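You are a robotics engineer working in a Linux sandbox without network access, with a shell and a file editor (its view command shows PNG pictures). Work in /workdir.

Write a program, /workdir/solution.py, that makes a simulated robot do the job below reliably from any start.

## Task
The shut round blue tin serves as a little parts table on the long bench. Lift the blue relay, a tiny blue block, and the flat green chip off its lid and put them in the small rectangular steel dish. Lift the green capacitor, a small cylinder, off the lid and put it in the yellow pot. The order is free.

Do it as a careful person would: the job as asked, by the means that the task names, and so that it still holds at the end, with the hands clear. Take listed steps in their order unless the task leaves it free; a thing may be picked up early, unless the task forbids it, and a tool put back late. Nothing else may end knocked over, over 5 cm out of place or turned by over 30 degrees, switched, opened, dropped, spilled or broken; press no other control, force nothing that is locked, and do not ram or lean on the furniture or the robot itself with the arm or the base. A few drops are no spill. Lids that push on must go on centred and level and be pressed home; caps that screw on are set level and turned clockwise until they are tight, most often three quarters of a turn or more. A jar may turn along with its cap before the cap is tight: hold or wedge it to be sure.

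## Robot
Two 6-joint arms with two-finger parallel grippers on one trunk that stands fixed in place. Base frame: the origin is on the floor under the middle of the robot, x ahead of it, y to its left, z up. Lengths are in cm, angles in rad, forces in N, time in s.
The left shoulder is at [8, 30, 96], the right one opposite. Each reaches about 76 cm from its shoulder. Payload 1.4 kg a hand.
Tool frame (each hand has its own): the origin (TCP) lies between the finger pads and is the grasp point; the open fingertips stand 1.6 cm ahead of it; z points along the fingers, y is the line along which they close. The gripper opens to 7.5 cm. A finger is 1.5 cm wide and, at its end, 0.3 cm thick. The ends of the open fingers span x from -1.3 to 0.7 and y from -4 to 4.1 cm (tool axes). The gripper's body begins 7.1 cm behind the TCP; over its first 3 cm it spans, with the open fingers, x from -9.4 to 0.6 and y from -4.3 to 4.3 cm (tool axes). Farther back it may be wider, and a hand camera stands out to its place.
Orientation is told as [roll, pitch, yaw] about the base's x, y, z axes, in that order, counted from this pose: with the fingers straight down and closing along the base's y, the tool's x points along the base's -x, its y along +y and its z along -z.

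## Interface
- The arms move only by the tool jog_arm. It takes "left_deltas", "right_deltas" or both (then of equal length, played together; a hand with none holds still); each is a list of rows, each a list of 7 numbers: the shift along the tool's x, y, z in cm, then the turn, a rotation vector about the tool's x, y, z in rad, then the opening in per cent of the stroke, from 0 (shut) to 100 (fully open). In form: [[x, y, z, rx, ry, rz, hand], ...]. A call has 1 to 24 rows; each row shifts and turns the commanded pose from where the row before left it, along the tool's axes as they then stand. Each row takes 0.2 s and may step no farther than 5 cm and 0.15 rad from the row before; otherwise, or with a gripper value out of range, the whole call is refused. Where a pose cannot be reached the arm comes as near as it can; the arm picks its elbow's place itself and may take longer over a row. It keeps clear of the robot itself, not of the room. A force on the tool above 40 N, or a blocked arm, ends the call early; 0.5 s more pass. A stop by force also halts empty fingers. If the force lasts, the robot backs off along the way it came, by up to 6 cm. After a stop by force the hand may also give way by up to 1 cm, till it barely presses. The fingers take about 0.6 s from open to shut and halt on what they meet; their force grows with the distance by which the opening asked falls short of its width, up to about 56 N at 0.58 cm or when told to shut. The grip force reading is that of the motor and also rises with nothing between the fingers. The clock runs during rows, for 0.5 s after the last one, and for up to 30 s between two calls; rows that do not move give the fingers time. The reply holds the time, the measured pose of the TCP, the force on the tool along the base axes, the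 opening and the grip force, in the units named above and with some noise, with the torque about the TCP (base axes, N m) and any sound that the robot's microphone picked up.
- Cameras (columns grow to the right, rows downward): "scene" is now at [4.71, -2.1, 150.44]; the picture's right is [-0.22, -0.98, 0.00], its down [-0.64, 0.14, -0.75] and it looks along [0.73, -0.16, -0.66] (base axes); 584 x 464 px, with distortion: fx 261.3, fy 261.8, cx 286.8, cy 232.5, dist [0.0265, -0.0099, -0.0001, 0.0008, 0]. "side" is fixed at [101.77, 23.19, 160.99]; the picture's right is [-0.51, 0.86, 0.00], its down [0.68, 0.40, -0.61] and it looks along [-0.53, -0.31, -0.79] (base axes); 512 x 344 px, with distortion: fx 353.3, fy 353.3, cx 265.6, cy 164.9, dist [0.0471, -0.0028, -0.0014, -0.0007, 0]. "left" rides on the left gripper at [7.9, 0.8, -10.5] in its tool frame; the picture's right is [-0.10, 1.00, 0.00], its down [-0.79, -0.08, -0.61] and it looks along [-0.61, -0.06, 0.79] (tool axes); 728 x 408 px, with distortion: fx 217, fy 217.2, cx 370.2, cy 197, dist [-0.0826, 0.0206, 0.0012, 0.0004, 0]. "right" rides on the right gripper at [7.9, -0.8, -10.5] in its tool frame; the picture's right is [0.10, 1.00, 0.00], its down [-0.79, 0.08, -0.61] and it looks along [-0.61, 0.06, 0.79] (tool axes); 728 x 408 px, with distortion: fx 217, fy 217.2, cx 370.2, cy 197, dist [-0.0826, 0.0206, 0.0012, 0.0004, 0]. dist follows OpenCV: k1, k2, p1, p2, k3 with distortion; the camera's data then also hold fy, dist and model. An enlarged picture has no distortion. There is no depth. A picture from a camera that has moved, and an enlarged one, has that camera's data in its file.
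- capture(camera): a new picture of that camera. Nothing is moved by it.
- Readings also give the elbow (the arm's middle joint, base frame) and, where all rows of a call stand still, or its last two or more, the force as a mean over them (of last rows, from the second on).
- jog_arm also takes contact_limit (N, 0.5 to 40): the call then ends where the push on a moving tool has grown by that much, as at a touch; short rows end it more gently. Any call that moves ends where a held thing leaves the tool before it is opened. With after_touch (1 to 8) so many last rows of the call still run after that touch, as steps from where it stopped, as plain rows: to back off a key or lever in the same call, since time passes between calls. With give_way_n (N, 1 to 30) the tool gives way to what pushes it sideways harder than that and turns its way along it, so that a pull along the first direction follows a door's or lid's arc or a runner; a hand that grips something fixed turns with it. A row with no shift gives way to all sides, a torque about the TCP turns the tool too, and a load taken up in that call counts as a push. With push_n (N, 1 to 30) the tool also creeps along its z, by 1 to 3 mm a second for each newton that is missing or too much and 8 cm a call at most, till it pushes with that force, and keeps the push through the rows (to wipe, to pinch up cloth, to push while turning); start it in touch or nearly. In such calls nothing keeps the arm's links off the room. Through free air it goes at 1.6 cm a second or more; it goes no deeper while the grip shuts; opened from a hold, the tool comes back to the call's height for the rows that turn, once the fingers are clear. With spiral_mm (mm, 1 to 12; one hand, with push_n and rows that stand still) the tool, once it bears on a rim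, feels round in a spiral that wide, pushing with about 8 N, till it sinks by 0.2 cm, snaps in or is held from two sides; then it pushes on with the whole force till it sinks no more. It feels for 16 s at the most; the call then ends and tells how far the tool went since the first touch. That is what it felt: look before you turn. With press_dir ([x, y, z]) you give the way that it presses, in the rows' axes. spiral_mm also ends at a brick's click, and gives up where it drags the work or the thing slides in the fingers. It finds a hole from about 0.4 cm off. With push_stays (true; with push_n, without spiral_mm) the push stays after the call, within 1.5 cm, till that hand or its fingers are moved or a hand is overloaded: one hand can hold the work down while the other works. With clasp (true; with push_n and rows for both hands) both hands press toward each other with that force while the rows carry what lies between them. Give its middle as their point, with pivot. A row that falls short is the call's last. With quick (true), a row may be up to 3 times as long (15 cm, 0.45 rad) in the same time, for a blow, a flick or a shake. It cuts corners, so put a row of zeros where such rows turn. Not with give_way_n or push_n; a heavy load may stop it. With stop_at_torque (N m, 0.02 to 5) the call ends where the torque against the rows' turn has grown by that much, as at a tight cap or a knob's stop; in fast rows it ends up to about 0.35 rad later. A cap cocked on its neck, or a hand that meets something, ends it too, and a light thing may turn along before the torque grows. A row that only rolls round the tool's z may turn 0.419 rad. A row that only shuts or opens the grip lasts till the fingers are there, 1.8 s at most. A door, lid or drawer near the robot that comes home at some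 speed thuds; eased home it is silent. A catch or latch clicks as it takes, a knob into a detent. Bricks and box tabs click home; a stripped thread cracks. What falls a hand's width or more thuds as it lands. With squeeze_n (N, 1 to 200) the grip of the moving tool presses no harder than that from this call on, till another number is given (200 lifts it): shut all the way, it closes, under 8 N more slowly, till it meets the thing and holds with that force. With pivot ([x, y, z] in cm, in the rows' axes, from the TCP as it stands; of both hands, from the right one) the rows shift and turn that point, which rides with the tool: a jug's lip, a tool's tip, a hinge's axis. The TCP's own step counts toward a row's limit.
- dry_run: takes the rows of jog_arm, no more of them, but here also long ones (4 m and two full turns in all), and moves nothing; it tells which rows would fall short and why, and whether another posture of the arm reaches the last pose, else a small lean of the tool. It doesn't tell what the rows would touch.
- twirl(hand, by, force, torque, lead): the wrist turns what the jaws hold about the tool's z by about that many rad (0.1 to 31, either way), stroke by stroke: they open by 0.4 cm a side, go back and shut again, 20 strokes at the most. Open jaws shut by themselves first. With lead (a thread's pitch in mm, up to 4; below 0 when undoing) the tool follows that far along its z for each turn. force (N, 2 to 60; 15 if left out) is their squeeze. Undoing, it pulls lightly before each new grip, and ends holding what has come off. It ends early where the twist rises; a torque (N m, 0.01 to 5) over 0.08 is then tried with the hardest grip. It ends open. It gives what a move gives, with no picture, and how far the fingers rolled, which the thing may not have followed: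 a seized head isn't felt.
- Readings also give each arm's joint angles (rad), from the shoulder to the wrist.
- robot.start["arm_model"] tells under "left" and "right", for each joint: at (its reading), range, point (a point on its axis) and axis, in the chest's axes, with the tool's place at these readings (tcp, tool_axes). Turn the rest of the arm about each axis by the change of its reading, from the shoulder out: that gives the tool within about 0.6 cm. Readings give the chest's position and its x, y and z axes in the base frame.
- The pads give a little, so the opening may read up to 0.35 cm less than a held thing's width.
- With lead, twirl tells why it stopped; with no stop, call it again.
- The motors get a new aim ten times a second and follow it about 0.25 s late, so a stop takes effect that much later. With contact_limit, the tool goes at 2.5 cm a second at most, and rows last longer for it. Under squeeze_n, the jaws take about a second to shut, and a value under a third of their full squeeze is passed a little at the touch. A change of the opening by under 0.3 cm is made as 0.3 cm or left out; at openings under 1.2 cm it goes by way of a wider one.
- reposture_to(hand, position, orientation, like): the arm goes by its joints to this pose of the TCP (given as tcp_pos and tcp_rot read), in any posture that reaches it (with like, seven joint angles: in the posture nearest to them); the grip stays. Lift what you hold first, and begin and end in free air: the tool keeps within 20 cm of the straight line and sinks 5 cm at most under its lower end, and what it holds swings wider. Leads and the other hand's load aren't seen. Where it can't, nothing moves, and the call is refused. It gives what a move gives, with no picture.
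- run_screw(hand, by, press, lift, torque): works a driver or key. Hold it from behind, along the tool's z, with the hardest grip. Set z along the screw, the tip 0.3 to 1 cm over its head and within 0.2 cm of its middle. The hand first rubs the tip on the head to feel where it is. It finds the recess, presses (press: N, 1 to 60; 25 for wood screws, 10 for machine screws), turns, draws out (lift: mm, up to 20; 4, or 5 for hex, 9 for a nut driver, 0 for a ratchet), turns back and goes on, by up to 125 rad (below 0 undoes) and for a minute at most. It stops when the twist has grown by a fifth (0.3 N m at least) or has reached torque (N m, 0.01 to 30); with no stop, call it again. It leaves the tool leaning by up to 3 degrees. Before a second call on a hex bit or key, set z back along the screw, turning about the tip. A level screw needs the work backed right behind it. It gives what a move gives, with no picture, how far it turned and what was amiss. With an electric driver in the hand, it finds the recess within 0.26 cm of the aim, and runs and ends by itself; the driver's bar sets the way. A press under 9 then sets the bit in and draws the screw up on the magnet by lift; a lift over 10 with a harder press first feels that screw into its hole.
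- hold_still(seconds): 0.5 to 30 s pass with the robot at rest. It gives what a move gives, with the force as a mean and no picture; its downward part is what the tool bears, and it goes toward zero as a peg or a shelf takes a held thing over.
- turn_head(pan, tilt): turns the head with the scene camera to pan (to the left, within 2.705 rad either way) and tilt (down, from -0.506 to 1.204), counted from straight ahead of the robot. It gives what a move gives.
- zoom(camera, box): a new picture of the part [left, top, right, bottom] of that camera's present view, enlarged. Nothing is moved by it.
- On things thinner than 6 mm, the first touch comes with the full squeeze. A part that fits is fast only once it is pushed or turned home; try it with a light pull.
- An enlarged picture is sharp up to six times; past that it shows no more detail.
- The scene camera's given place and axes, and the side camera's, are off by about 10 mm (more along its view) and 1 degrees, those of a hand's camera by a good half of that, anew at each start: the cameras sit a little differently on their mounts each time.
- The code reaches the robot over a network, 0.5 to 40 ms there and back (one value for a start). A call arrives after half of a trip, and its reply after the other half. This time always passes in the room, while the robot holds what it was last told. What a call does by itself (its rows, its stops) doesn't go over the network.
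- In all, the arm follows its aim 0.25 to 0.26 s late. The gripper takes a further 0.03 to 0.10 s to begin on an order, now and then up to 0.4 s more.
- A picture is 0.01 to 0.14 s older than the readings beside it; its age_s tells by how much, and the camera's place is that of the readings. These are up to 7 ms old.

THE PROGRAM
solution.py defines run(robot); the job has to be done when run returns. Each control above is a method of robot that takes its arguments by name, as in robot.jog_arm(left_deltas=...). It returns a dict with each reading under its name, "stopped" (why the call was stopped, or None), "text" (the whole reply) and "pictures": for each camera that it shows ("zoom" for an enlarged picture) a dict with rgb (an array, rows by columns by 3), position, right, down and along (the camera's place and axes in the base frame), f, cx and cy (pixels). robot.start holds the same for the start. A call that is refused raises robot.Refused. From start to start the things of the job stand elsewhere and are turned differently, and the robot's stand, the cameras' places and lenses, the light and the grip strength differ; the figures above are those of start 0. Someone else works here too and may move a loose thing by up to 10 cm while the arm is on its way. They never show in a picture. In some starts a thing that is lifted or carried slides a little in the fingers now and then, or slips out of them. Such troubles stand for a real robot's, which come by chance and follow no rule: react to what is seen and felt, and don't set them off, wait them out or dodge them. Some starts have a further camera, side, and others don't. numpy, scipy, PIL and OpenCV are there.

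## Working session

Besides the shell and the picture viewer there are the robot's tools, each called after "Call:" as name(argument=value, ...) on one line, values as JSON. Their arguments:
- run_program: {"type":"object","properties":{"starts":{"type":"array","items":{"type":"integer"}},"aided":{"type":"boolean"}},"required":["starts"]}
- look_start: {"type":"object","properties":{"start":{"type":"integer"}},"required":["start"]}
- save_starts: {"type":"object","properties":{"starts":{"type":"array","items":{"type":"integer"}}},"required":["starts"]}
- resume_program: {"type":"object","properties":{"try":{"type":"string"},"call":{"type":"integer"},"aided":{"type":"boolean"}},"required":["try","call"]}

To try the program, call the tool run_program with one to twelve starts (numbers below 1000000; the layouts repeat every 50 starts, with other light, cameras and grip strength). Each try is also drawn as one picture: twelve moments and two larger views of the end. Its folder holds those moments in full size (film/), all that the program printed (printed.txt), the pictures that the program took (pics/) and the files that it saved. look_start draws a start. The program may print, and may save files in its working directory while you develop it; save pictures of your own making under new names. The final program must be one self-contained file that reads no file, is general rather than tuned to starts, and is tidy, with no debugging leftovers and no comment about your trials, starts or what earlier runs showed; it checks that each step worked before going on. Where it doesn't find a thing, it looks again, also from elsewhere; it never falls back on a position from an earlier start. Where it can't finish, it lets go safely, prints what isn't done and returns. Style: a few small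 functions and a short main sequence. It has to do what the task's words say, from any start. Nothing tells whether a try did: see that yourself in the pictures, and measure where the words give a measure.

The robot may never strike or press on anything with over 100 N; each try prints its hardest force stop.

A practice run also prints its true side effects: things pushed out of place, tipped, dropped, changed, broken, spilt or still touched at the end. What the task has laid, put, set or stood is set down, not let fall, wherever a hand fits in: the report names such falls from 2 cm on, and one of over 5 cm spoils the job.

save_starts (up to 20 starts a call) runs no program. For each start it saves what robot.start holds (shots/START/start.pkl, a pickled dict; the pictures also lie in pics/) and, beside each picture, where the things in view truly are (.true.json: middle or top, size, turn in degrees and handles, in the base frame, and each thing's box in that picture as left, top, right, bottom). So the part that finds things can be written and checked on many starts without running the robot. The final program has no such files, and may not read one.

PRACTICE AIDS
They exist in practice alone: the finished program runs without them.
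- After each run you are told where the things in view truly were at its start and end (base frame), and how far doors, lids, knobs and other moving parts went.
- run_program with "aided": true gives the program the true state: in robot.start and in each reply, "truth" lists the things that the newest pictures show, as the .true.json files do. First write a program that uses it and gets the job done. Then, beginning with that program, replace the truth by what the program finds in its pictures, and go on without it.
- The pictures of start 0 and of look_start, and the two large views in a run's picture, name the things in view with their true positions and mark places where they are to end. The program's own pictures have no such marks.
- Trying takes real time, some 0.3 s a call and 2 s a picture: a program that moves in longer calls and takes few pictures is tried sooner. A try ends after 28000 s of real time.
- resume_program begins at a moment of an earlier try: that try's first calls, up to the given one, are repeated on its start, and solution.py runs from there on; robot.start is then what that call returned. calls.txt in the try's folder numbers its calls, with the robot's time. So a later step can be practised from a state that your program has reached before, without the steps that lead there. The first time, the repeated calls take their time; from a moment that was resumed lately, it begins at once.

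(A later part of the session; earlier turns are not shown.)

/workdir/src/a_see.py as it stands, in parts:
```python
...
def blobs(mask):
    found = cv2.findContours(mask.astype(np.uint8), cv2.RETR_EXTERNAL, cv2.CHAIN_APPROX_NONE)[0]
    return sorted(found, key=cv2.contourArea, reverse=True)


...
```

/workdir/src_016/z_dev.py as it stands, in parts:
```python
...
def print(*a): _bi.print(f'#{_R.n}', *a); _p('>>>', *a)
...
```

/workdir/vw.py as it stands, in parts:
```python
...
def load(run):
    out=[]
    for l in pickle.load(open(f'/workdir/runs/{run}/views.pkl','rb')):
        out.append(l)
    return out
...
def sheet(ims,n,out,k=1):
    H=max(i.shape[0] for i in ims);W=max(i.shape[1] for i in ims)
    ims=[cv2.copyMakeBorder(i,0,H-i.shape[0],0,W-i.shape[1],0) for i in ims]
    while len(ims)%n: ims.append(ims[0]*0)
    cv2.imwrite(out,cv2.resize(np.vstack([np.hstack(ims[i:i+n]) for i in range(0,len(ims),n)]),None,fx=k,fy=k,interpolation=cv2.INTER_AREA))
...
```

```bash
cd /workdir && cat runs/017_start115/log.txt; cat runs/017_start115/calls.txt | cut -c1-120; ls runs/017_start115/pics; cat vw.py; cat vl.py
```

```text
calibrated left [-0.22 -0.16 -0.44] calls 4
>>> Stopped: the right camera doesn't make out its fingertips
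>>> Not done: chip, relay, capacitor
>>> cpu 0 s
1 3.2 s jog_arm
2 3.2 s zoom
3 4.5 s jog_arm
4 4.6 s zoom
5 6.7 s jog_arm
6 9.8 s jog_arm
7 9.9 s zoom
8 11.2 s jog_arm
9 11.2 s zoom
10 12.9 s jog_arm
11 12.9 s zoom
12 14.3 s jog_arm
13 14.4 s zoom
14 16.4 s jog_arm
15 16.4 s zoom
16 17.8 s jog_arm
17 17.8 s zoom
000_left.json
000_left.png
000_right.json
000_right.png
000_scene.json
000_scene.png
000_side.json
000_side.png
002_zoom.json
002_zoom.png
004_zoom.json
004_zoom.png
008_zoom.json
008_zoom.png
010_zoom.json
010_zoom.png
013_zoom.json
013_zoom.png
015_zoom.json
015_zoom.png
017_zoom.json
017_zoom.png
019_zoom.json
019_zoom.png
import sys,pickle,time,glob
exec(open('/workdir/src/a_see.py').read()+open('/workdir/src/b_act.py').read())
np.set_printoptions(precision=2,suppress=True,linewidth=200)
TN={'tin':'biscuit tin','dish':'screw dish','pot':'yellow pot','chip':'memory chip','relay':'relay','capacitor':'bulged capacitor'}
ALL=list({f.size:f for fs in FORMS.values() for f in fs[::1 if len(fs)<4 else 9]}.values())
def de(t): return None if t is None else Thing(ALL[t[0]],t[1],t[2])
def load(run):
    out=[]
    for l in pickle.load(open(f'/workdir/runs/{run}/views.pkl','rb')):
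        out.append(l)
    return out
def mkview(l):
    rgb=cv2.imdecode(l['jpg'],1)[:,:,::-1]
    v=View(dict(rgb=rgb,position=l['eye'],right=l['axes'][:,0],down=l['axes'][:,1],along=l['axes'][:,2],f=l['f'],cx=l['middle'][0],cy=l['middle'][1]))
    v.hidden=np.unpackbits(l['hidden'])[:rgb.shape[0]*rgb.shape[1]].reshape(rgb.shape[:2]);v.doubt=l['doubt'];v.raw=rgb
    return v,{k:de(t) for k,t in l['scene'].items()}
def draw(v,things,label=''):
    im=np.ascontiguousarray(v.raw[:,:,::-1])
    cv2.drawContours(im,blobs(v.hidden),-1,(255,0,255),1)
    for k,(s,t) in things.items():
        if t is None or s<0.35: continue
        h=cv2.convexHull(v.project(t.placed(t.form.points).reshape(-1,3)))
        cv2.polylines(im,[(h.clip(-3000,3000)*16).astype(np.int32)],True,(0,0,255) if s>0.6 else (0,255,255),1,cv2.LINE_AA,4)
        cv2.putText(im,f'{k[:3]} {s:.2f}',tuple(int(x) for x in np.clip(h[:,0].max(0)+[0,10*len(k)%25],15,[650,400])),0,0.55,(255,255,255),2)
    cv2.putText(im,label,(5,20),0,0.7,(0,0,255),2)
    return im
def sheet(ims,n,out,k=1):
    H=max(i.shape[0] for i in ims);W=max(i.shape[1] for i in ims)
    ims=[cv2.copyMakeBorder(i,0,H-i.shape[0],0,W-i.shape[1],0) for i in ims]
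    while len(ims)%n: ims.append(ims[0]*0)
    cv2.imwrite(out,cv2.resize(np.vstack([np.hstack(ims[i:i+n]) for i in range(0,len(ims),n)]),None,fx=k,fy=k,interpolation=cv2.INTER_AREA))
if __name__=='__main__':
    ims=[]
    for a in sys.argv[1:]:
        if 'start' in a: L=load(a);run=a;continue
        for l in L:
            if l['n']==int(a):
                v,sc=mkview(l);ims.append(draw(v,{k:(s,de(t)) for k,(s,t) in l['fits'].items()},run.split('start')[1]+' #'+a))
    sheet(ims,3 if len(ims)>4 else 2,'/workdir/v/a.png',0.8 if len(ims)>4 else 1)
exec(open('/workdir/vw.py').read().split("if __name__")[0])
ims=[];name=sys.argv[1]
for a in sys.argv[2:]:
    if 'start' in a: L=load(a);run=a;continue
    l=[l for l in L if l['n']==int(a)][0];v,sc=mkview(l);im,_=clues(v,sc,name,l['spot']);s,t=find(v,sc,name,l['spot'])
    p=(t.foot if t and s>0.3 else l['spot'])+UP*FORMS[name][0].size[2]/2
    c=v.project(p);h=int((max(FORMS[name][0].size)*0.7+1)*v.f/norm(p-v.eye));k=140/h
    def crop(a):
        a=cv2.warpAffine(a,np.float32([[k,0,140-k*c[0]],[0,k,140-k*c[1]]]),(280,280))
        if t: cv2.polylines(a,[(((cv2.convexHull(v.project(t.placed(t.form.points)))-c)*k+140)*16).astype(np.int32)],True,(0,0,255),1,cv2.LINE_AA,4)
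        return a
    A=crop(np.ascontiguousarray(v.raw[:,:,::-1]));cv2.putText(A,f'{run.split("start")[1]}#{a} {s:.2f}',(3,16),0,0.55,(0,255,255),2)
    ims.append(np.vstack([A,crop(cv2.cvtColor(np.uint8(np.nan_to_num(im/max(1,np.nanmax(im)),nan=0.3).clip(0,1)*240),cv2.COLOR_GRAY2BGR))]))
sheet(ims,min(6,len(ims)),'/workdir/v/a.png')
```

```bash
cd /workdir && sed -n '/#4[0-9] MAP/,$p' runs/017_start121/log.txt | cut -c1-190 | head -120
```

```text
(no output)
```

```bash
cd /workdir && python - <<'E'
exec(open('/workdir/vw.py').read().split("if __name__")[0])
ims=[cv2.imread(f) for f in sorted(glob.glob('runs/017_start115/pics/0*_zoom.png'))]
sheet(ims,4,'v/a.png',0.6)
E
grep -n "MAP\|>>>" runs/017_start121/log.txt | head -30
```

```text
3:#10 MAP
40:#56 MAP
66:>>> Trouble: it slipped out of the fingers
67:#84 MAP
108:#126 MAP
160:>>> Trouble: the fingers don't get round the relay
161:#190 MAP
212:>>> Trouble: the fingers don't get round the relay
213:#254 MAP
267:>>> Trouble: the fingers don't get round the relay
268:#320 MAP
275:>>> Not done: relay
276:>>> cpu 21 s
```

View /workdir/v/a.png

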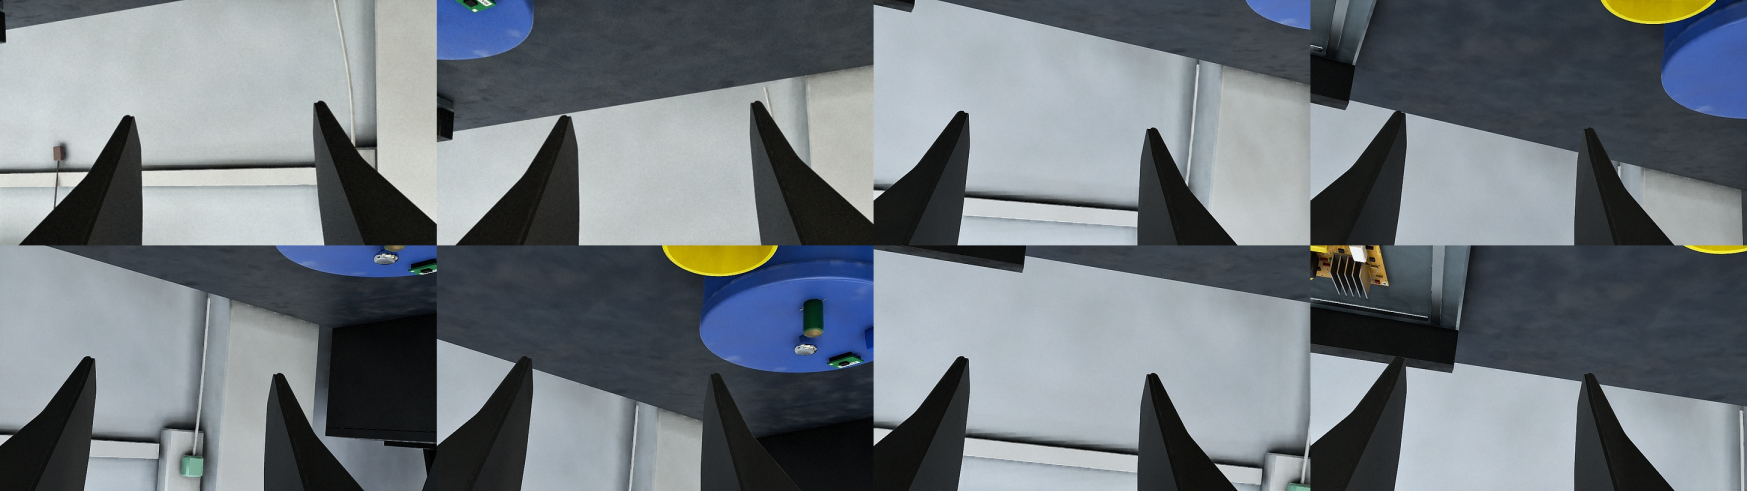

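```bash
cd /workdir && sed -n '40,160p' runs/017_start121/log.txt | cut -c1-170 | grep -v "seek capacitor\|seek chip"
```

```text
#56 MAP
      seek dish #60:0.99 foot [62.71 20.15 78.4 ] dz -0.18 yaw 74 h 1.8
      seek pot #61:0.96 foot [ 63.25 -17.33  78.61] dz 0.04 yaw 0 h 10
      seek relay #63:0.92 foot [44.27  3.91 87.21] dz -0.04 yaw 2 h 1.95
      tin [50.38  0.86 78.57]
 home_in left relay
      plan [43.73  3.89 87.21] head 2 tilt 22 open 3.5 room 1.00 slack 8.5 (0.1s)
   #66 level 0.95 tip [40.27  3.36 93.99] lag [-0.17  0.16  0.12] shift [ 0.12 -0.17  0.84] tw [ 1.77 -0.7 ] gap 3.53
      seek relay #67:0.92 foot [44.39  3.83 87.25] dz -0.01 yaw 4 h 1.95
      plan [43.85  3.79 87.25] head 4 tilt 22 open 3.5 room 1.00 slack 8.7 (0.1s)
   #70 level 0.94 tip [43.69  3.39 91.29] lag [-0.05 -0.21  0.6 ] shift [ 0.   -0.36  0.83] tw [ 1.84 -0.52] gap 3.53
      seek relay #71:0.93 foot [44.36  3.76 87.27] dz 0.01 yaw 4 h 1.95
      plan [43.83  3.72 87.27] head 4 tilt 22 open 3.5 room 1.00 slack 8.7 (0.1s)
   #73 grip 3.55 -> gap 3.53 force 0.0 tip moved [-0.01  0.01  0.  ]
      lower #79: 2.70/0.49 1.61/0.60 0.39/0.58 0.37/1.05 0.33/1.51 0.39/0.56 end [ 0.12 -0.02  0.39] Fmax 7.8
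   #80 level 0.89 tip [43.9   3.72 87.57] lag [ 0.18 -0.26  0.56] shift [-0.04 -0.35  0.75] tw [ 1.99 -0.55] gap 3.53
      seek relay #81:0.83 foot [44.37  3.75 87.27] dz 0.01 yaw 4 h 1.95
   #82 grip 0.00 -> gap 1.58 force 8.7 tip moved [-0.04 -0.1  -0.01]
 home_in left dish
      plan [63.1  22.31 79.23] head -10 tilt 38 open 2.4 room 0.85 slack 7.3 (0.2s)
      TRUTH #83 relay [43.7, 4.0, 87.8] -> [53.9, 33.1, 78.8] yaw 91.0 tilt 90
   !! call 83 jog_arm stopped in row 16 (left hand): the held thing left the tool; the commanded pose is now the measured one []
>>> Trouble: it slipped out of the fingers
#84 MAP
      seek dish #88:0.99 foot [62.78 20.11 78.4 ] dz -0.16 yaw 73 h 1.8
      seek pot #89:0.96 foot [ 63.27 -17.33  78.59] dz 0.02 yaw 0 h 10
      seek relay #91:0.85 foot [53.7  32.68 78.65] dz 0.08 yaw 91 h 1.55
      tin [50.39  0.87 78.57]
 home_in right capacitor
      plan [45.88 -3.95 87.27] head -10 tilt 22 open 3.5 room 1.01 slack 6.2 (0.1s)
   #94 level 0.96 tip [42.62 -4.68 93.9 ] lag [-0.13 -0.07  0.25] shift [ 0.45 -1.3   0.08] tw [-2.77  0.99] gap 3.50
      plan [45.85 -3.92 87.29] head -10 tilt 22 open 3.5 room 1.01 slack 6.9 (0.1s)
      TRUTH #96 bulged capacitor [45.9, -3.9, 88.2] -> [42.6, 0.5, 88.2] yaw 162.0 tilt 4
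   #97 level 0.96 tip [45.49 -3.63 92.04] lag [-0.25 -0.    0.48] shift [ 0.33 -1.    0.04] tw [-2.93  1.45] gap 3.50
      plan [42.46  0.34 87.26] head -10 tilt 22 open 3.5 room 1.01 slack 6.9 (0.1s)
   #100 level 0.95 tip [42.66  0.   91.82] lag [-0.05  0.07  0.17] shift [ 0.59 -1.41  0.13] tw [-3.26  1.85] gap 3.50
      plan [42.66  0.31 87.29] head -10 tilt 22 open 3.5 room 1.01 slack 7.0 (0.1s)
   #102 grip 3.50 -> gap 3.50 force 0.0 tip moved [-0.   -0.01 -0.02]
      lower #109: 3.38/0.22 2.25/0.29 1.47/0.71 0.28/0.72 0.20/1.14 0.15/1.59 0.22/0.57 end [-0.04  0.    0.22] Fmax 8.8
   #110 level 0.91 tip [42.63  0.33 87.52] lag [0.11 0.33 0.57] shift [ 0.59 -1.4   0.14] tw [-3.36  2.01] gap 3.50
   #112 grip 0.00 -> gap 1.48 force 14.6 tip moved [ 0.02 -0.13 -0.  ]
 home_in right pot
      plan [ 62.85 -17.35  87.87] head 0 tilt 34 open 2.3 room 1.23 slack 4.1 (0.2s)
      TRUTH #113 bulged capacitor [42.6, 0.5, 88.2] -> [55.7, -16.1, 94.5] yaw 171.0 tilt 14
   #114 level 0.95 tip [ 56.33 -16.1   93.92] lag [-0.33  0.19  0.48] shift [ 0.48 -0.33  0.01] tw [-2.    3.35] gap 1.48
      seek pot #115:0.97 foot [ 63.6  -17.11  78.65] dz 0.08 yaw 0 h 10
      plan [ 63.18 -17.13  87.93] head 0 tilt 34 open 2.3 room 1.23 slack 4.3 (0.2s)
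      TRUTH #116 bulged capacitor [55.7, -16.1, 94.5] -> [62.4, -16.6, 93.4] yaw 171.0 tilt 16
   #117 level 0.62 tip [ 63.06 -16.74  92.83] lag [-0.06  0.36  0.72] shift [ 0.42 -0.3  -0.02] tw [-1.81  4.2 ] gap 1.48
      seek pot #118:0.99 foot [ 63.5  -17.37  78.76] dz 0.19 yaw 0 h 10
      plan [ 63.08 -17.39  88.04] head 0 tilt 34 open 2.3 room 1.23 slack 4.7 (0.2s)
   #120 level 0.68 tip [ 62.9 -17.4  91.1] lag [-0.21  0.3  -0.35] shift [ 0.39 -0.26 -0.1 ] tw [-2.06  4.72] gap 1.48
      seek pot #121:0.99 foot [ 63.39 -17.37  78.78] dz 0.22 yaw 0 h 10
      plan [ 62.97 -17.39  88.06] head 0 tilt 34 open 2.3 room 1.23 slack 5.0 (0.2s)
      lower #124: 1.57/-0.62 0.80/-0.19 -0.38/-0.77 end [-0.17 -0.03 -0.38] Fmax 0.5
      TRUTH #125 bulged capacitor [62.4, -16.6, 93.4] -> [62.0, -16.8, 79.2] yaw 43.0 tilt 90
      TRUTH #125 yellow pot [62.7, -17.1, 83.0] -> [63.0, -17.1, 83.0] yaw -83.0 tilt 0
   #125 grip 2.28 -> gap 2.28 force 0.1 tip moved [-0.04 -0.01 -0.03]
#126 MAP
      seek dish #130:0.99 foot [62.79 20.11 78.41] dz -0.16 yaw 73 h 1.8
      seek pot #131:0.96 foot [ 63.38 -17.32  78.78] dz 0.21 yaw -0 h 10
      seek relay #133:0.86 foot [53.67 32.64 78.7 ] dz 0.13 yaw 91 h 1.55
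      tin [50.38  0.86 78.57]
 home_in left relay
      plan [53.13 32.63 78.7 ] head 1 tilt 22 open 4.7 room 1.00 slack 10.3 (0.1s)
   #137 level 0.97 tip [48.13 33.2  93.46] lag [-0.44  0.06  0.12] shift [-0.97  0.22  0.51] tw [1.62 0.16] gap 4.70
      seek relay #138:0.97 foot [53.   33.   78.62] dz 0.05 yaw 95 h 1.95
      plan [52.46 32.96 78.62] head 5 tilt 22 open 4.7 room 1.00 slack 10.4 (0.1s)
   #140 level 0.55 tip [52.65 33.04 82.75] lag [0.19 0.08 0.68] shift [-0.97  0.22  0.51] tw [1.62 0.16] gap 4.70
      seek relay #141:0.92 foot [53.1  32.98 78.25] dz -0.32 yaw 94 h 1.95
      plan [52.56 32.95 78.25] head 4 tilt 22 open 4.7 room 1.00 slack 10.3 (0.1s)
   #142 grip 4.70 -> gap 4.70 force 0.0 tip moved [-0.01  0.    0.  ]
      lower #149: 3.00/0.39 1.94/0.53 0.80/0.59 0.28/0.67 0.25/1.14 0.23/1.62 0.31/0.58 end [0.02 0.03 0.31] Fmax 5.9
   #150 level 0.33 tip [52.58 32.98 78.57] lag [0.35 0.   0.58] shift [-0.97  0.22  0.51] tw [1.62 0.16] gap 4.70
      seek relay #151:0.85 foot [53.21 33.18 78.35] dz -0.22 yaw 93 h 1.55
      TRUTH #152 relay [53.9, 33.1, 78.8] -> [54.0, 32.6, 78.8] yaw 93.0 tilt 90
   #152 grip 0.00 -> gap 3.23 force 13.2 tip moved [ 0.03 -0.09 -0.03]
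   #153 grip 4.70 -> gap 4.73 force 0.1 tip moved [-0.04  0.5   0.02]
 home_in left relay
      plan [52.67 33.15 78.35] head 3 tilt 22 open 4.7 room 1.00 slack 10.2 (0.1s)
   #155 level 0.98 tip [49.03 32.9  93.  ] lag [ 0.06 -0.03 -0.51] shift [-1.04  0.17  0.46] tw [1.43 0.71] gap 4.75
      seek relay #156:0.97 foot [52.85 32.6  78.61] dz 0.04 yaw 96 h 1.95
      plan [52.31 32.55 78.61] head 6 tilt 22 open 4.7 room 1.00 slack 10.7 (0.1s)
   #158 level 0.52 tip [52.52 32.65 82.71] lag [0.21 0.1  0.65] shift [-1.04  0.17  0.46] tw [1.43 0.71] gap 4.75
      seek relay #159:0.92 foot [53.08 32.45 78.17] dz -0.40 yaw 95 h 1.95
      plan [52.55 32.41 78.17] head 5 tilt 22 open 4.7 room 1.00 slack 10.6 (0.1s)
   #160 grip 4.70 -> gap 4.75 force 0.0 tip moved [ 0.   -0.02  0.  ]
      lower #167: 3.27/0.58 2.13/0.64 0.92/0.63 0.33/0.76 0.29/1.22 0.23/1.66 0.34/0.61 end [0.14 0.   0.34] Fmax 7.2
   #168 level 0.29 tip [52.68 32.41 78.51] lag [0.62 0.05 0.61] shift [-1.04  0.17  0.46] tw [1.43 0.71] gap 4.73
      seek relay #169:0.85 foot [53.29 32.51 78.27] dz -0.30 yaw 94 h 1.55
      TRUTH #170 relay [54.0, 32.6, 78.8] -> [54.1, 32.0, 78.8] yaw 94.0 tilt 90
   #170 grip 0.00 -> gap 3.23 force 13.7 tip moved [ 0.01 -0.25 -0.05]
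   #171 grip 4.70 -> gap 4.73 force 0.1 tip moved [-0.03  0.41  0.04]
 home_in left relay
      plan [52.75 32.47 78.27] head 4 tilt 22 open 4.7 room 1.00 slack 10.4 (0.1s)
   #173 level 0.98 tip [49.54 32.51 93.15] lag [ 0.26  0.13 -0.44] shift [-0.89  0.36  0.48] tw [1.41 0.75] gap 4.73
      seek relay #174:0.97 foot [53.14 31.91 78.61] dz 0.04 yaw 97 h 1.95
      plan [52.61 31.85 78.61] head 7 tilt 22 open 4.7 room 1.00 slack 10.6 (0.1s)
   #176 level 0.53 tip [52.81 31.91 82.77] lag [0.2  0.06 0.71] shift [-0.89  0.36  0.48] tw [1.41 0.75] gap 4.73
      seek relay #177:0.92 foot [53.4  32.   78.18] dz -0.39 yaw 97 h 1.95
      plan [52.87 31.94 78.18] head 7 tilt 22 open 4.7 room 1.00 slack 10.5 (0.1s)
   #178 grip 4.70 -> gap 4.73 force 0.0 tip moved [ 0.   -0.01  0.  ]
      lower #185: 3.30/0.62 2.24/0.76 0.92/0.64 0.30/0.74 0.29/1.23 0.25/1.69 0.34/0.59 end [0.02 0.06 0.34] Fmax 7.5
   #186 level 0.34 tip [52.89 31.99 78.52] lag [0.3  0.07 0.59] shift [-0.89  0.36  0.48] tw [1.41 0.75] gap 4.73
      seek relay #187:0.85 foot [53.59 32.13 78.28] dz -0.29 yaw 95 h 1.55
      TRUTH #188 relay [54.1, 32.0, 78.8] -> [54.2, 31.6, 78.8] yaw 95.0 tilt 90
   #188 grip 0.00 -> gap 3.23 force 13.4 tip moved [ 0.03 -0.03 -0.02]
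   #189 grip 4.70 -> gap 4.73 force 0.0 tip moved [-0.01  0.15 -0.  ]
>>> Trouble: the fingers don't get round the relay
```

```bash
cd /workdir && python vl.py relay 017_start121 91 138 141 151 81 67; python - <<'E'
import json,glob
f=sorted(glob.glob('/workdir/shots/0/pics/*scene*.true.json')+glob.glob('/workdir/shots/0/*scene*.true.json'))[0]
t=json.load(open(f)); t=t if isinstance(t,list) else t.get('things',t)
for x in t: print(x['name'],x.get('size'))
E
```

```text
bulged capacitor [2.6, 1.5, 2.8]
yellow pot [7.6, 7.4, 10.0]
relay [3.3, 1.6, 2.0]
screw dish [10.0, 8.0, 1.8]
memory chip [2.8, 2.2, 0.9]
lid [20.2, 20.2, 3.4]
biscuit tin [19.6, 19.6, 8.5]
power board [17.0, 12.0, 2.7]
timing board [10.0, 6.0, 1.2]
```

View /workdir/v/a.png

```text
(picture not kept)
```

```bash
cd /workdir && awk '/home_in right capacitor/{f=1} f' runs/017_start118/log.txt | cut -c1-170 | head -75
```

```text
 home_in right capacitor
      plan [50.59 -2.19 86.7 ] head -10 tilt 30 open 3.5 room 1.00 slack 4.6 (0.1s)
   #127 level 0.96 tip [45.14 -0.05 92.93] lag [-0.04  0.02  0.17] shift [-0.29  1.22 -0.27] tw [0.11 1.67] gap 3.50
      seek capacitor #128:0.92 foot [50.95 -2.15 86.8 ] dz 0.05 yaw -0 h 2.8
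      plan [50.58 -2.09 86.8 ] head -10 tilt 30 open 3.5 room 1.00 slack 5.5 (0.1s)
   #130 level 0.96 tip [50.22 -1.88 91.61] lag [-0.33 -0.02  0.47] shift [-0.33  1.44 -0.23] tw [0.11 2.01] gap 3.50
      seek capacitor #131:0.93 foot [50.94 -2.1  86.89] dz 0.14 yaw -0 h 2.8
      plan [50.58 -2.03 86.89] head -10 tilt 30 open 3.5 room 1.00 slack 5.7 (0.1s)
   #132 grip 3.50 -> gap 3.50 force 0.0 tip moved [0. 0. 0.]
      lower #140: 3.88/0.82 1.82/-0.03 0.82/0.17 0.49/0.46 0.24/0.71 0.20/1.17 0.18/1.65 0.22/0.54 end [-0.05 -0.09  0.22] Fmax 6.3
   #141 level 0.91 tip [50.52 -2.14 86.98] lag [-0.01  0.09  0.54] shift [-0.34  1.42 -0.36] tw [0.14 1.96] gap 3.50
      seek capacitor #142:0.70 #143:0.65 #144:0.41 #145:0.73 foot [52.5  -2.27 86.37] dz -0.44 yaw 0 h 2.8 MOVED 1.7
 home_in right capacitor
      plan [52.13 -2.21 86.37] head -10 tilt 30 open 3.5 room 1.00 slack 4.7 (0.1s)
   #147 level 0.97 tip [47.45 -1.19 92.82] lag [ 0.34  0.23 -0.31] shift [-0.24  1.32 -0.27] tw [0.01 2.01] gap 3.50
      seek capacitor #148:0.92 foot [51.01 -2.1  86.87] dz 0.12 yaw -0 h 2.8 MOVED 1.6
      plan [50.64 -2.03 86.87] head -10 tilt 30 open 3.5 room 1.00 slack 5.6 (0.1s)
   #150 level 0.97 tip [50.54 -1.66 91.82] lag [0.02 0.2  0.64] shift [-0.37  1.49 -0.27] tw [0.06 2.  ] gap 3.50
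      seek capacitor #151:0.94 foot [50.9  -2.07 86.93] dz 0.18 yaw -0 h 2.8
      plan [50.53 -2.01 86.93] head -10 tilt 30 open 3.5 room 1.00 slack 5.7 (0.1s)
   #152 grip 3.50 -> gap 3.50 force 0.0 tip moved [ 0.    0.   -0.01]
      lower #159: 3.09/0.04 1.84/-0.01 1.15/0.50 0.17/0.47 0.12/0.92 0.09/1.39 0.17/0.58 end [ 0.03 -0.02  0.17] Fmax 6.3
   #160 level 0.90 tip [50.57 -2.13 86.98] lag [0.04 0.15 0.58] shift [-0.36  1.39 -0.39] tw [0.11 1.9 ] gap 3.48
      seek capacitor #161:0.65 #162:0.38 #163:0.79 foot [52.24 -2.25 86.46] dz -0.34 yaw -0 h 2.8 MOVED 1.4
 home_in right capacitor
      plan [51.87 -2.18 86.46] head -10 tilt 30 open 3.5 room 1.00 slack 4.8 (0.1s)
   #165 level 0.97 tip [47.09 -1.11 92.79] lag [ 0.17  0.29 -0.36] shift [-0.2   1.27 -0.28] tw [-0.06  2.03] gap 3.50
      seek capacitor #166:0.92 foot [51.01 -2.1  86.87] dz 0.11 yaw -0 h 2.8 MOVED 1.3
      plan [50.65 -2.03 86.87] head -10 tilt 30 open 3.5 room 1.00 slack 5.7 (0.1s)
   #168 level 0.96 tip [50.16 -1.8  91.67] lag [-0.28  0.02  0.47] shift [-0.4   1.48 -0.25] tw [0.12 2.01] gap 3.50
      seek capacitor #169:0.94 foot [50.9  -2.09 86.93] dz 0.18 yaw -0 h 2.8
      plan [50.54 -2.03 86.93] head -10 tilt 30 open 3.5 room 1.00 slack 5.7 (0.1s)
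   #170 grip 3.50 -> gap 3.50 force 0.0 tip moved [-0.   -0.    0.01]
      lower #178: 3.96/0.88 2.18/0.31 1.47/0.80 0.32/0.84 0.12/1.14 0.10/1.62 0.06/2.09 0.15/0.60 end [-0.25 -0.16  0.15] Fmax 7.7
   #179 level 0.90 tip [50.43 -2.38 86.95] lag [-0.02 -0.06  0.6 ] shift [-0.26  1.29 -0.38] tw [0.21 1.83] gap 3.50
      seek capacitor #180:0.36 #181:0.64 #182:0.63 #183:0.76 foot [52.27 -2.24 86.44] dz -0.36 yaw 0 h 2.8 MOVED 1.5
>>> Trouble: the fingers don't get round the capacitor
#184 MAP
      seek dish #188:0.98 foot [65.73 24.73 78.12] dz 0.07 yaw 76 h 1.8
      seek pot #189:0.96 foot [ 73.49 -22.11  77.85] dz -0.20 yaw 0 h 10
      seek chip #190:0.83 foot [65.72 23.18 78.06] dz 0.01 yaw 158 h 0.9
      seek relay #191:0.92 foot [66.68 27.02 78.07] dz 0.02 yaw -2 h 1.95
      seek capacitor #192:0.84 foot [51.22 -2.26 86.36] dz -0.40 yaw 0 h 2.8 MOVED 1.1
      tin [55.15  2.66 78.05]
 home_in right capacitor
      plan [50.77 -2.26 86.36] head 0 tilt 26 open 3.5 room 1.00 slack 5.0 (0.1s)
   #194 level 0.97 tip [46.23 -2.55 93.56] lag [-0.14 -0.26  0.32] shift [-0.26  1.25 -0.2 ] tw [0.1  1.94] gap 3.50
      seek capacitor #195:0.94 foot [51.03 -2.1  86.83] dz 0.06 yaw -0 h 2.8
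      plan [50.58 -2.1  86.83] head -0 tilt 26 open 3.5 room 1.00 slack 5.0 (0.1s)
   #197 level 0.96 tip [50.49 -1.84 91.6 ] lag [-0.01  0.1   0.5 ] shift [-0.34  1.41 -0.23] tw [-0.03  1.97] gap 3.50
      seek capacitor #198:0.94 foot [50.98 -2.1  86.89] dz 0.13 yaw -0 h 2.8
      plan [50.52 -2.1  86.89] head -0 tilt 26 open 3.5 room 1.00 slack 5.1 (0.1s)
   #199 grip 3.50 -> gap 3.50 force 0.1 tip moved [0.01 0.   0.  ]
      lower #207: 3.24/0.23 2.27/0.46 0.91/0.30 0.43/0.53 0.16/0.76 0.13/1.23 0.13/1.73 0.19/0.56 end [0.   0.01 0.19] Fmax 7.1
   #208 level 0.93 tip [50.63 -2.17 86.99] lag [0.22 0.21 0.56] shift [-0.24  1.33 -0.32] tw [-0.01  1.91] gap 3.50
      seek capacitor #209:0.76 foot [51.2  -2.1  86.75] dz -0.02 yaw -0 h 2.8
   #210 grip 0.00 -> gap 1.48 force 14.1 tip moved [-0.17 -0.01 -0.02]
 home_in right pot
      plan [ 73.59 -22.12  88.15] head 0 tilt 58 open 2.3 room 1.25 slack 4.1 (0.0s)
      TRUTH #211 bulged capacitor [50.9, -3.9, 88.2] -> [58.9, -23.3, 93.5] yaw -178.0 tilt 33
   #212 level 0.87 tip [ 58.82 -21.75  92.34] lag [-0.1   0.18 -0.69] shift [-0.5   1.51 -0.34] tw [-0.    2.98] gap 1.48
      seek pot #213:0.97 foot [ 74.19 -22.45  77.86] dz -0.19 yaw 0 h 10
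      plan [ 74.29 -22.46  88.16] head 0 tilt 58 open 2.3 room 1.25 slack 3.6 (0.0s)
      TRUTH #214 bulged capacitor [58.9, -23.3, 93.5] -> [74.3, -23.6, 93.2] yaw -178.0 tilt 35
   #215 level 0.00 tip [ 74.27 -22.2   92.03] lag [-0.02  0.26  0.68] shift [-0.5   1.51 -0.34] tw [-0.    2.98] gap 1.48
      seek pot #216:0.99 foot [ 73.99 -22.23  78.2 ] dz 0.15 yaw 0 h 10
      plan [ 74.09 -22.23  88.5 ] head 0 tilt 58 open 2.3 room 1.25 slack 3.7 (0.0s)
      lower #220: 2.01/0.35 1.36/0.90 0.34/1.04 -0.14/1.06 end [ 0.06 -0.04 -0.14] Fmax 2.3
      TRUTH #221 bulged capacitor [74.3, -23.6, 93.2] -> [74.5, -23.3, 79.2] yaw 70.0 tilt 91
   !! call 221 ['heard: thud']
   #221 grip 2.28 -> gap 2.28 force 0.2 tip moved [-0.01  0.02 -0.02]
#223 MAP
      seek dish #227:0.98 foot [65.69 24.71 78.16] dz 0.13 yaw 76 h 1.8
      seek pot #228:0.95 foot [ 73.51 -22.12  77.96] dz -0.07 yaw 0 h 10
      seek chip #229:0.82 foot [65.72 23.17 78.07] dz 0.05 yaw 158 h 0.9
```

```bash
cd /workdir && python vl.py capacitor 017_start118 131 142 145 161 180 209
```

```text
(no output)
```

View /workdir/v/a.png

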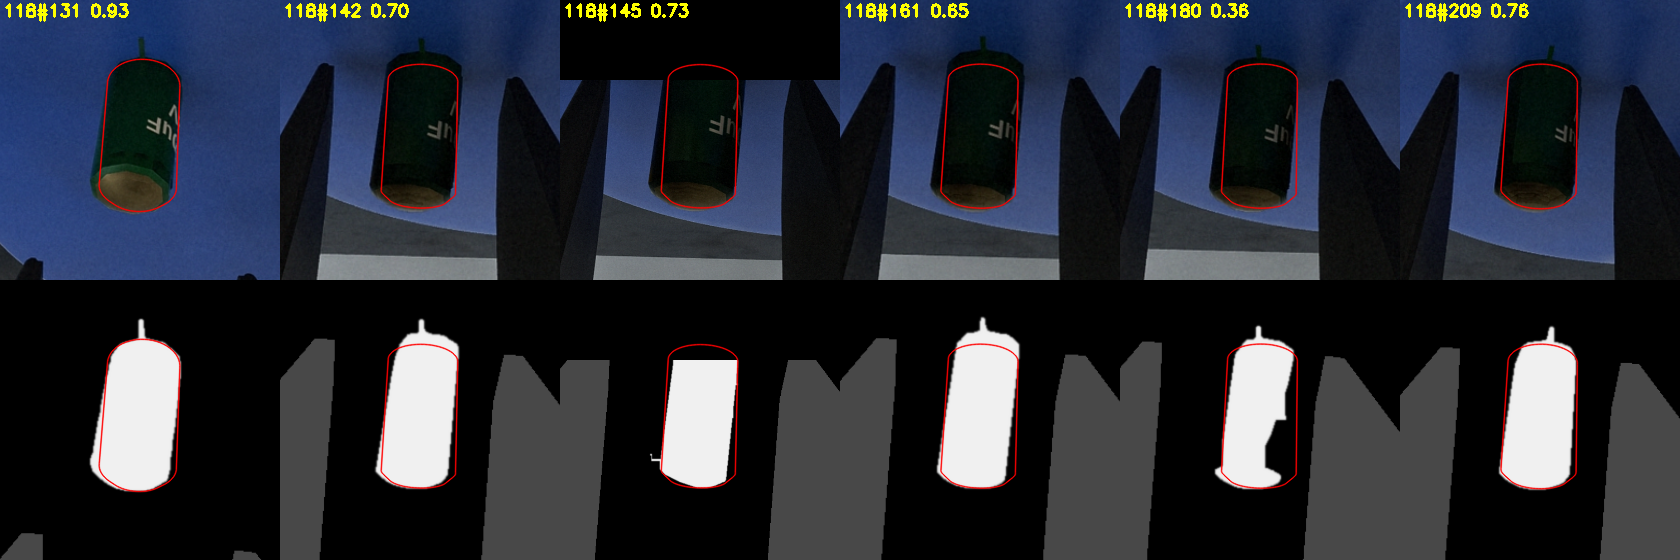

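```bash
cd /workdir && cat > t18.py <<'E'
exec(open('/workdir/vw.py').read().split("if __name__")[0])
import json,os,re
def tips(rgb,kern,split,narrow):
    grey=cv2.GaussianBlur(rgb.astype(np.float32),(0,0),0.8).mean(2)
    dark=cv2.morphologyEx(np.uint8(grey<0.4*np.percentile(grey,75)),cv2.MORPH_OPEN,np.ones(kern))
    if split: dark[:,dark.shape[1]//2]=0
    shapes=[b[:,0] for b in blobs(dark) if b[:,0,1].max()==len(dark)-1][:2]
    out=[]
    for s in sorted(shapes,key=lambda s:s[:,0].mean()):
        w=np.ptp(s[s[:,1]<s[:,1].min()+40,0])
        if not narrow or (20<w<55): out.append((*s[s[:,1]<=s[:,1].min()+1].mean(0),w))
    return np.array(out)
rows=[]
for r in sorted(glob.glob('runs/01[2-7]_start*')):
    L=open(r+'/log.txt').read()
    n=[int(x) for x in re.findall(r'calibrated .* calls (\d+)',L)]
    if len(n)==1: n.append(12)
    fs=sorted(glob.glob(r+'/pics/0*_zoom.png'))
    a=n[0]//2;b=n[1]//2
    for side,g in (('L',fs[:a]),('R',fs[a:a+b])):
        ims=[cv2.imread(f)[:,:,::-1] for f in g]
        ref=tips(ims[-1],(5,5),0,0)
        if '115' in r and side=='R': ref=tips(ims[0],(5,5),1,0)
        res=[]
        for kern,split,narrow in (((5,5),0,0),((5,5),1,1),((15,5),1,1),((25,5),1,1)):
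            s=''
            for im in ims:
                t=tips(im,kern,split,narrow)
                s+='-' if len(t)<2 else 'o' if abs(t-ref)[:,:2].max()<3 else 'X'
            res.append(s)
        t=tips(ims[-1],(15,5),1,1)
        rows.append((ref[:,2].min(),ref[:,2].max(),*(abs(t-ref)[:,:2].max(0) if len(t)==2 else (0,0))))
        if any(x!='o' for x in res): print(r[5:],side,res)
rows=np.array(rows);print(len(rows),rows.min(0),rows.max(0))
E
python t18.py
```

```text
012_start14 R ['-o', '-o', 'oo', 'oo']
012_start15 L ['o', '-', '-', 'o']
012_start16 L ['-Xo', 'o-o', 'oXo', 'oXo']
012_start16 R ['o', '-', 'o', 'o']
012_start18 L ['o', '-', 'o', 'o']
012_start18 R ['o', '-', 'o', 'o']
012_start20 L ['-Xo', 'o-o', 'o-o', 'o-o']
012_start20 R ['o', '-', '-', '-']
012_start21 L ['-o', '-o', 'oo', 'oo']
012_start21 R ['o', '-', '-', '-']
012_start3 R ['Xo', '-o', 'Xo', 'Xo']
012_start5 L ['-o', 'oo', 'oo', 'oo']
012_start7 L ['-o', '-o', 'oo', 'oo']
012_start7 R ['o', '-', '-', '-']
013_start22 L ['o', '-', 'o', 'o']
013_start24 R ['o', '-', 'o', 'o']
013_start25 L ['o', '-', 'o', 'o']
013_start25 R ['o', '-', 'o', 'o']
013_start26 L ['-o', 'oo', 'oo', 'oo']
013_start26 R ['o', '-', '-', '-']
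013_start28 L ['o', '-', 'o', 'o']
013_start28 R ['Xo', '-o', 'Xo', 'Xo']
013_start29 L ['-o', 'oo', 'oo', 'oo']
013_start29 R ['o', '-', 'o', 'o']
013_start59 L ['o', '-', '-', 'o']
013_start60 R ['o', '-', '-', '-']
013_start62 L ['o', '-', '-', 'o']
013_start62 R ['-o', 'oo', 'oo', 'oo']
014_start53 R ['o', '-', '-', 'o']
014_start54 L ['Xo', '-o', 'oo', 'oo']
014_start57 L ['o', '-', '-', '-']
014_start64 L ['o', '-', '-', '-']
014_start64 R ['-o', 'oo', 'oo', 'oo']
014_start65 L ['-o', '-o', 'oo', 'oo']
014_start66 L ['-o', 'Xo', 'Xo', 'Xo']
014_start68 L ['o', '-', '-', '-']
014_start71 L ['-Xo', 'o-o', 'o-o', 'o-o']
014_start71 R ['-Xo', 'o-o', 'o-o', 'o-o']
014_start72 L ['o', '-', '-', 'o']
015_start107 L ['-o', '-o', 'oo', 'oo']
015_start107 R ['-Xo', 'o-o', 'o-o', 'o-o']
015_start114 L ['o', '-', 'X', 'X']
015_start114 R ['-o', 'oo', 'oo', 'oo']
015_start124 L ['-Xo', 'o-o', 'oXo', 'oXo']
015_start124 R ['o', '-', 'o', 'o']
015_start125 R ['o', '-', 'o', 'o']
015_start53 R ['o', '-', 'o', 'o']
015_start54 L ['Xo', '-o', 'oo', 'oo']
015_start66 L ['-o', 'Xo', 'Xo', 'Xo']
015_start68 L ['o', '-', 'o', 'o']
015_start71 L ['-Xo', 'o-o', 'o-o', 'o-o']
015_start71 R ['-Xo', 'o-o', 'o-o', 'o-o']
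015_start72 L ['o', '-', '-', 'o']
016_start100 L ['-o', '-o', 'oo', 'oo']
016_start100 R ['-o', '-o', 'oo', 'oo']
016_start101 L ['o', '-', '-', '-']
016_start103 R ['o', '-', 'o', 'o']
016_start104 L ['o', '-', 'o', 'o']
016_start106 R ['Xo', '-o', 'oo', 'oo']
016_start108 R ['o', '-', 'o', 'o']
016_start110 L ['-o', 'oo', 'oo', 'oo']
016_start111 L ['Xo', '-o', 'oo', 'oo']
016_start112 L ['Xo', '-o', '-o', 'Xo']
016_start112 R ['-o', 'oo', 'oo', 'oo']
016_start113 R ['o', '-', '-', '-']
017_start115 L ['-o', 'oo', 'oo', 'oo']
017_start115 R ['-XXX--', 'o---o-', 'o---o-', 'o---o-']
017_start116 L ['-Xo', 'o-o', 'o-o', 'oXo']
017_start116 R ['o', '-', '-', 'o']
017_start118 L ['Xo', '-o', 'Xo', 'Xo']
017_start119 L ['-Xo', 'o-o', 'o-o', 'o-o']
017_start119 R ['o', '-', '-', 'o']
017_start120 R ['o', '-', 'o', 'o']
017_start121 L ['o', '-', '-', 'o']
017_start121 R ['-Xo', 'o-o', 'o-o', 'o-o']
017_start122 L ['o', '-', 'o', 'o']
017_start126 L ['-o', '-o', 'oo', 'oo']
017_start126 R ['-o', '-o', '-o', 'oo']
017_start128 L ['o', '-', '-', 'o']
017_start128 R ['o', '-', 'o', 'o']
144 [36. 42.  0.  0.] [ 85.   487.    11.48   4.09]
```

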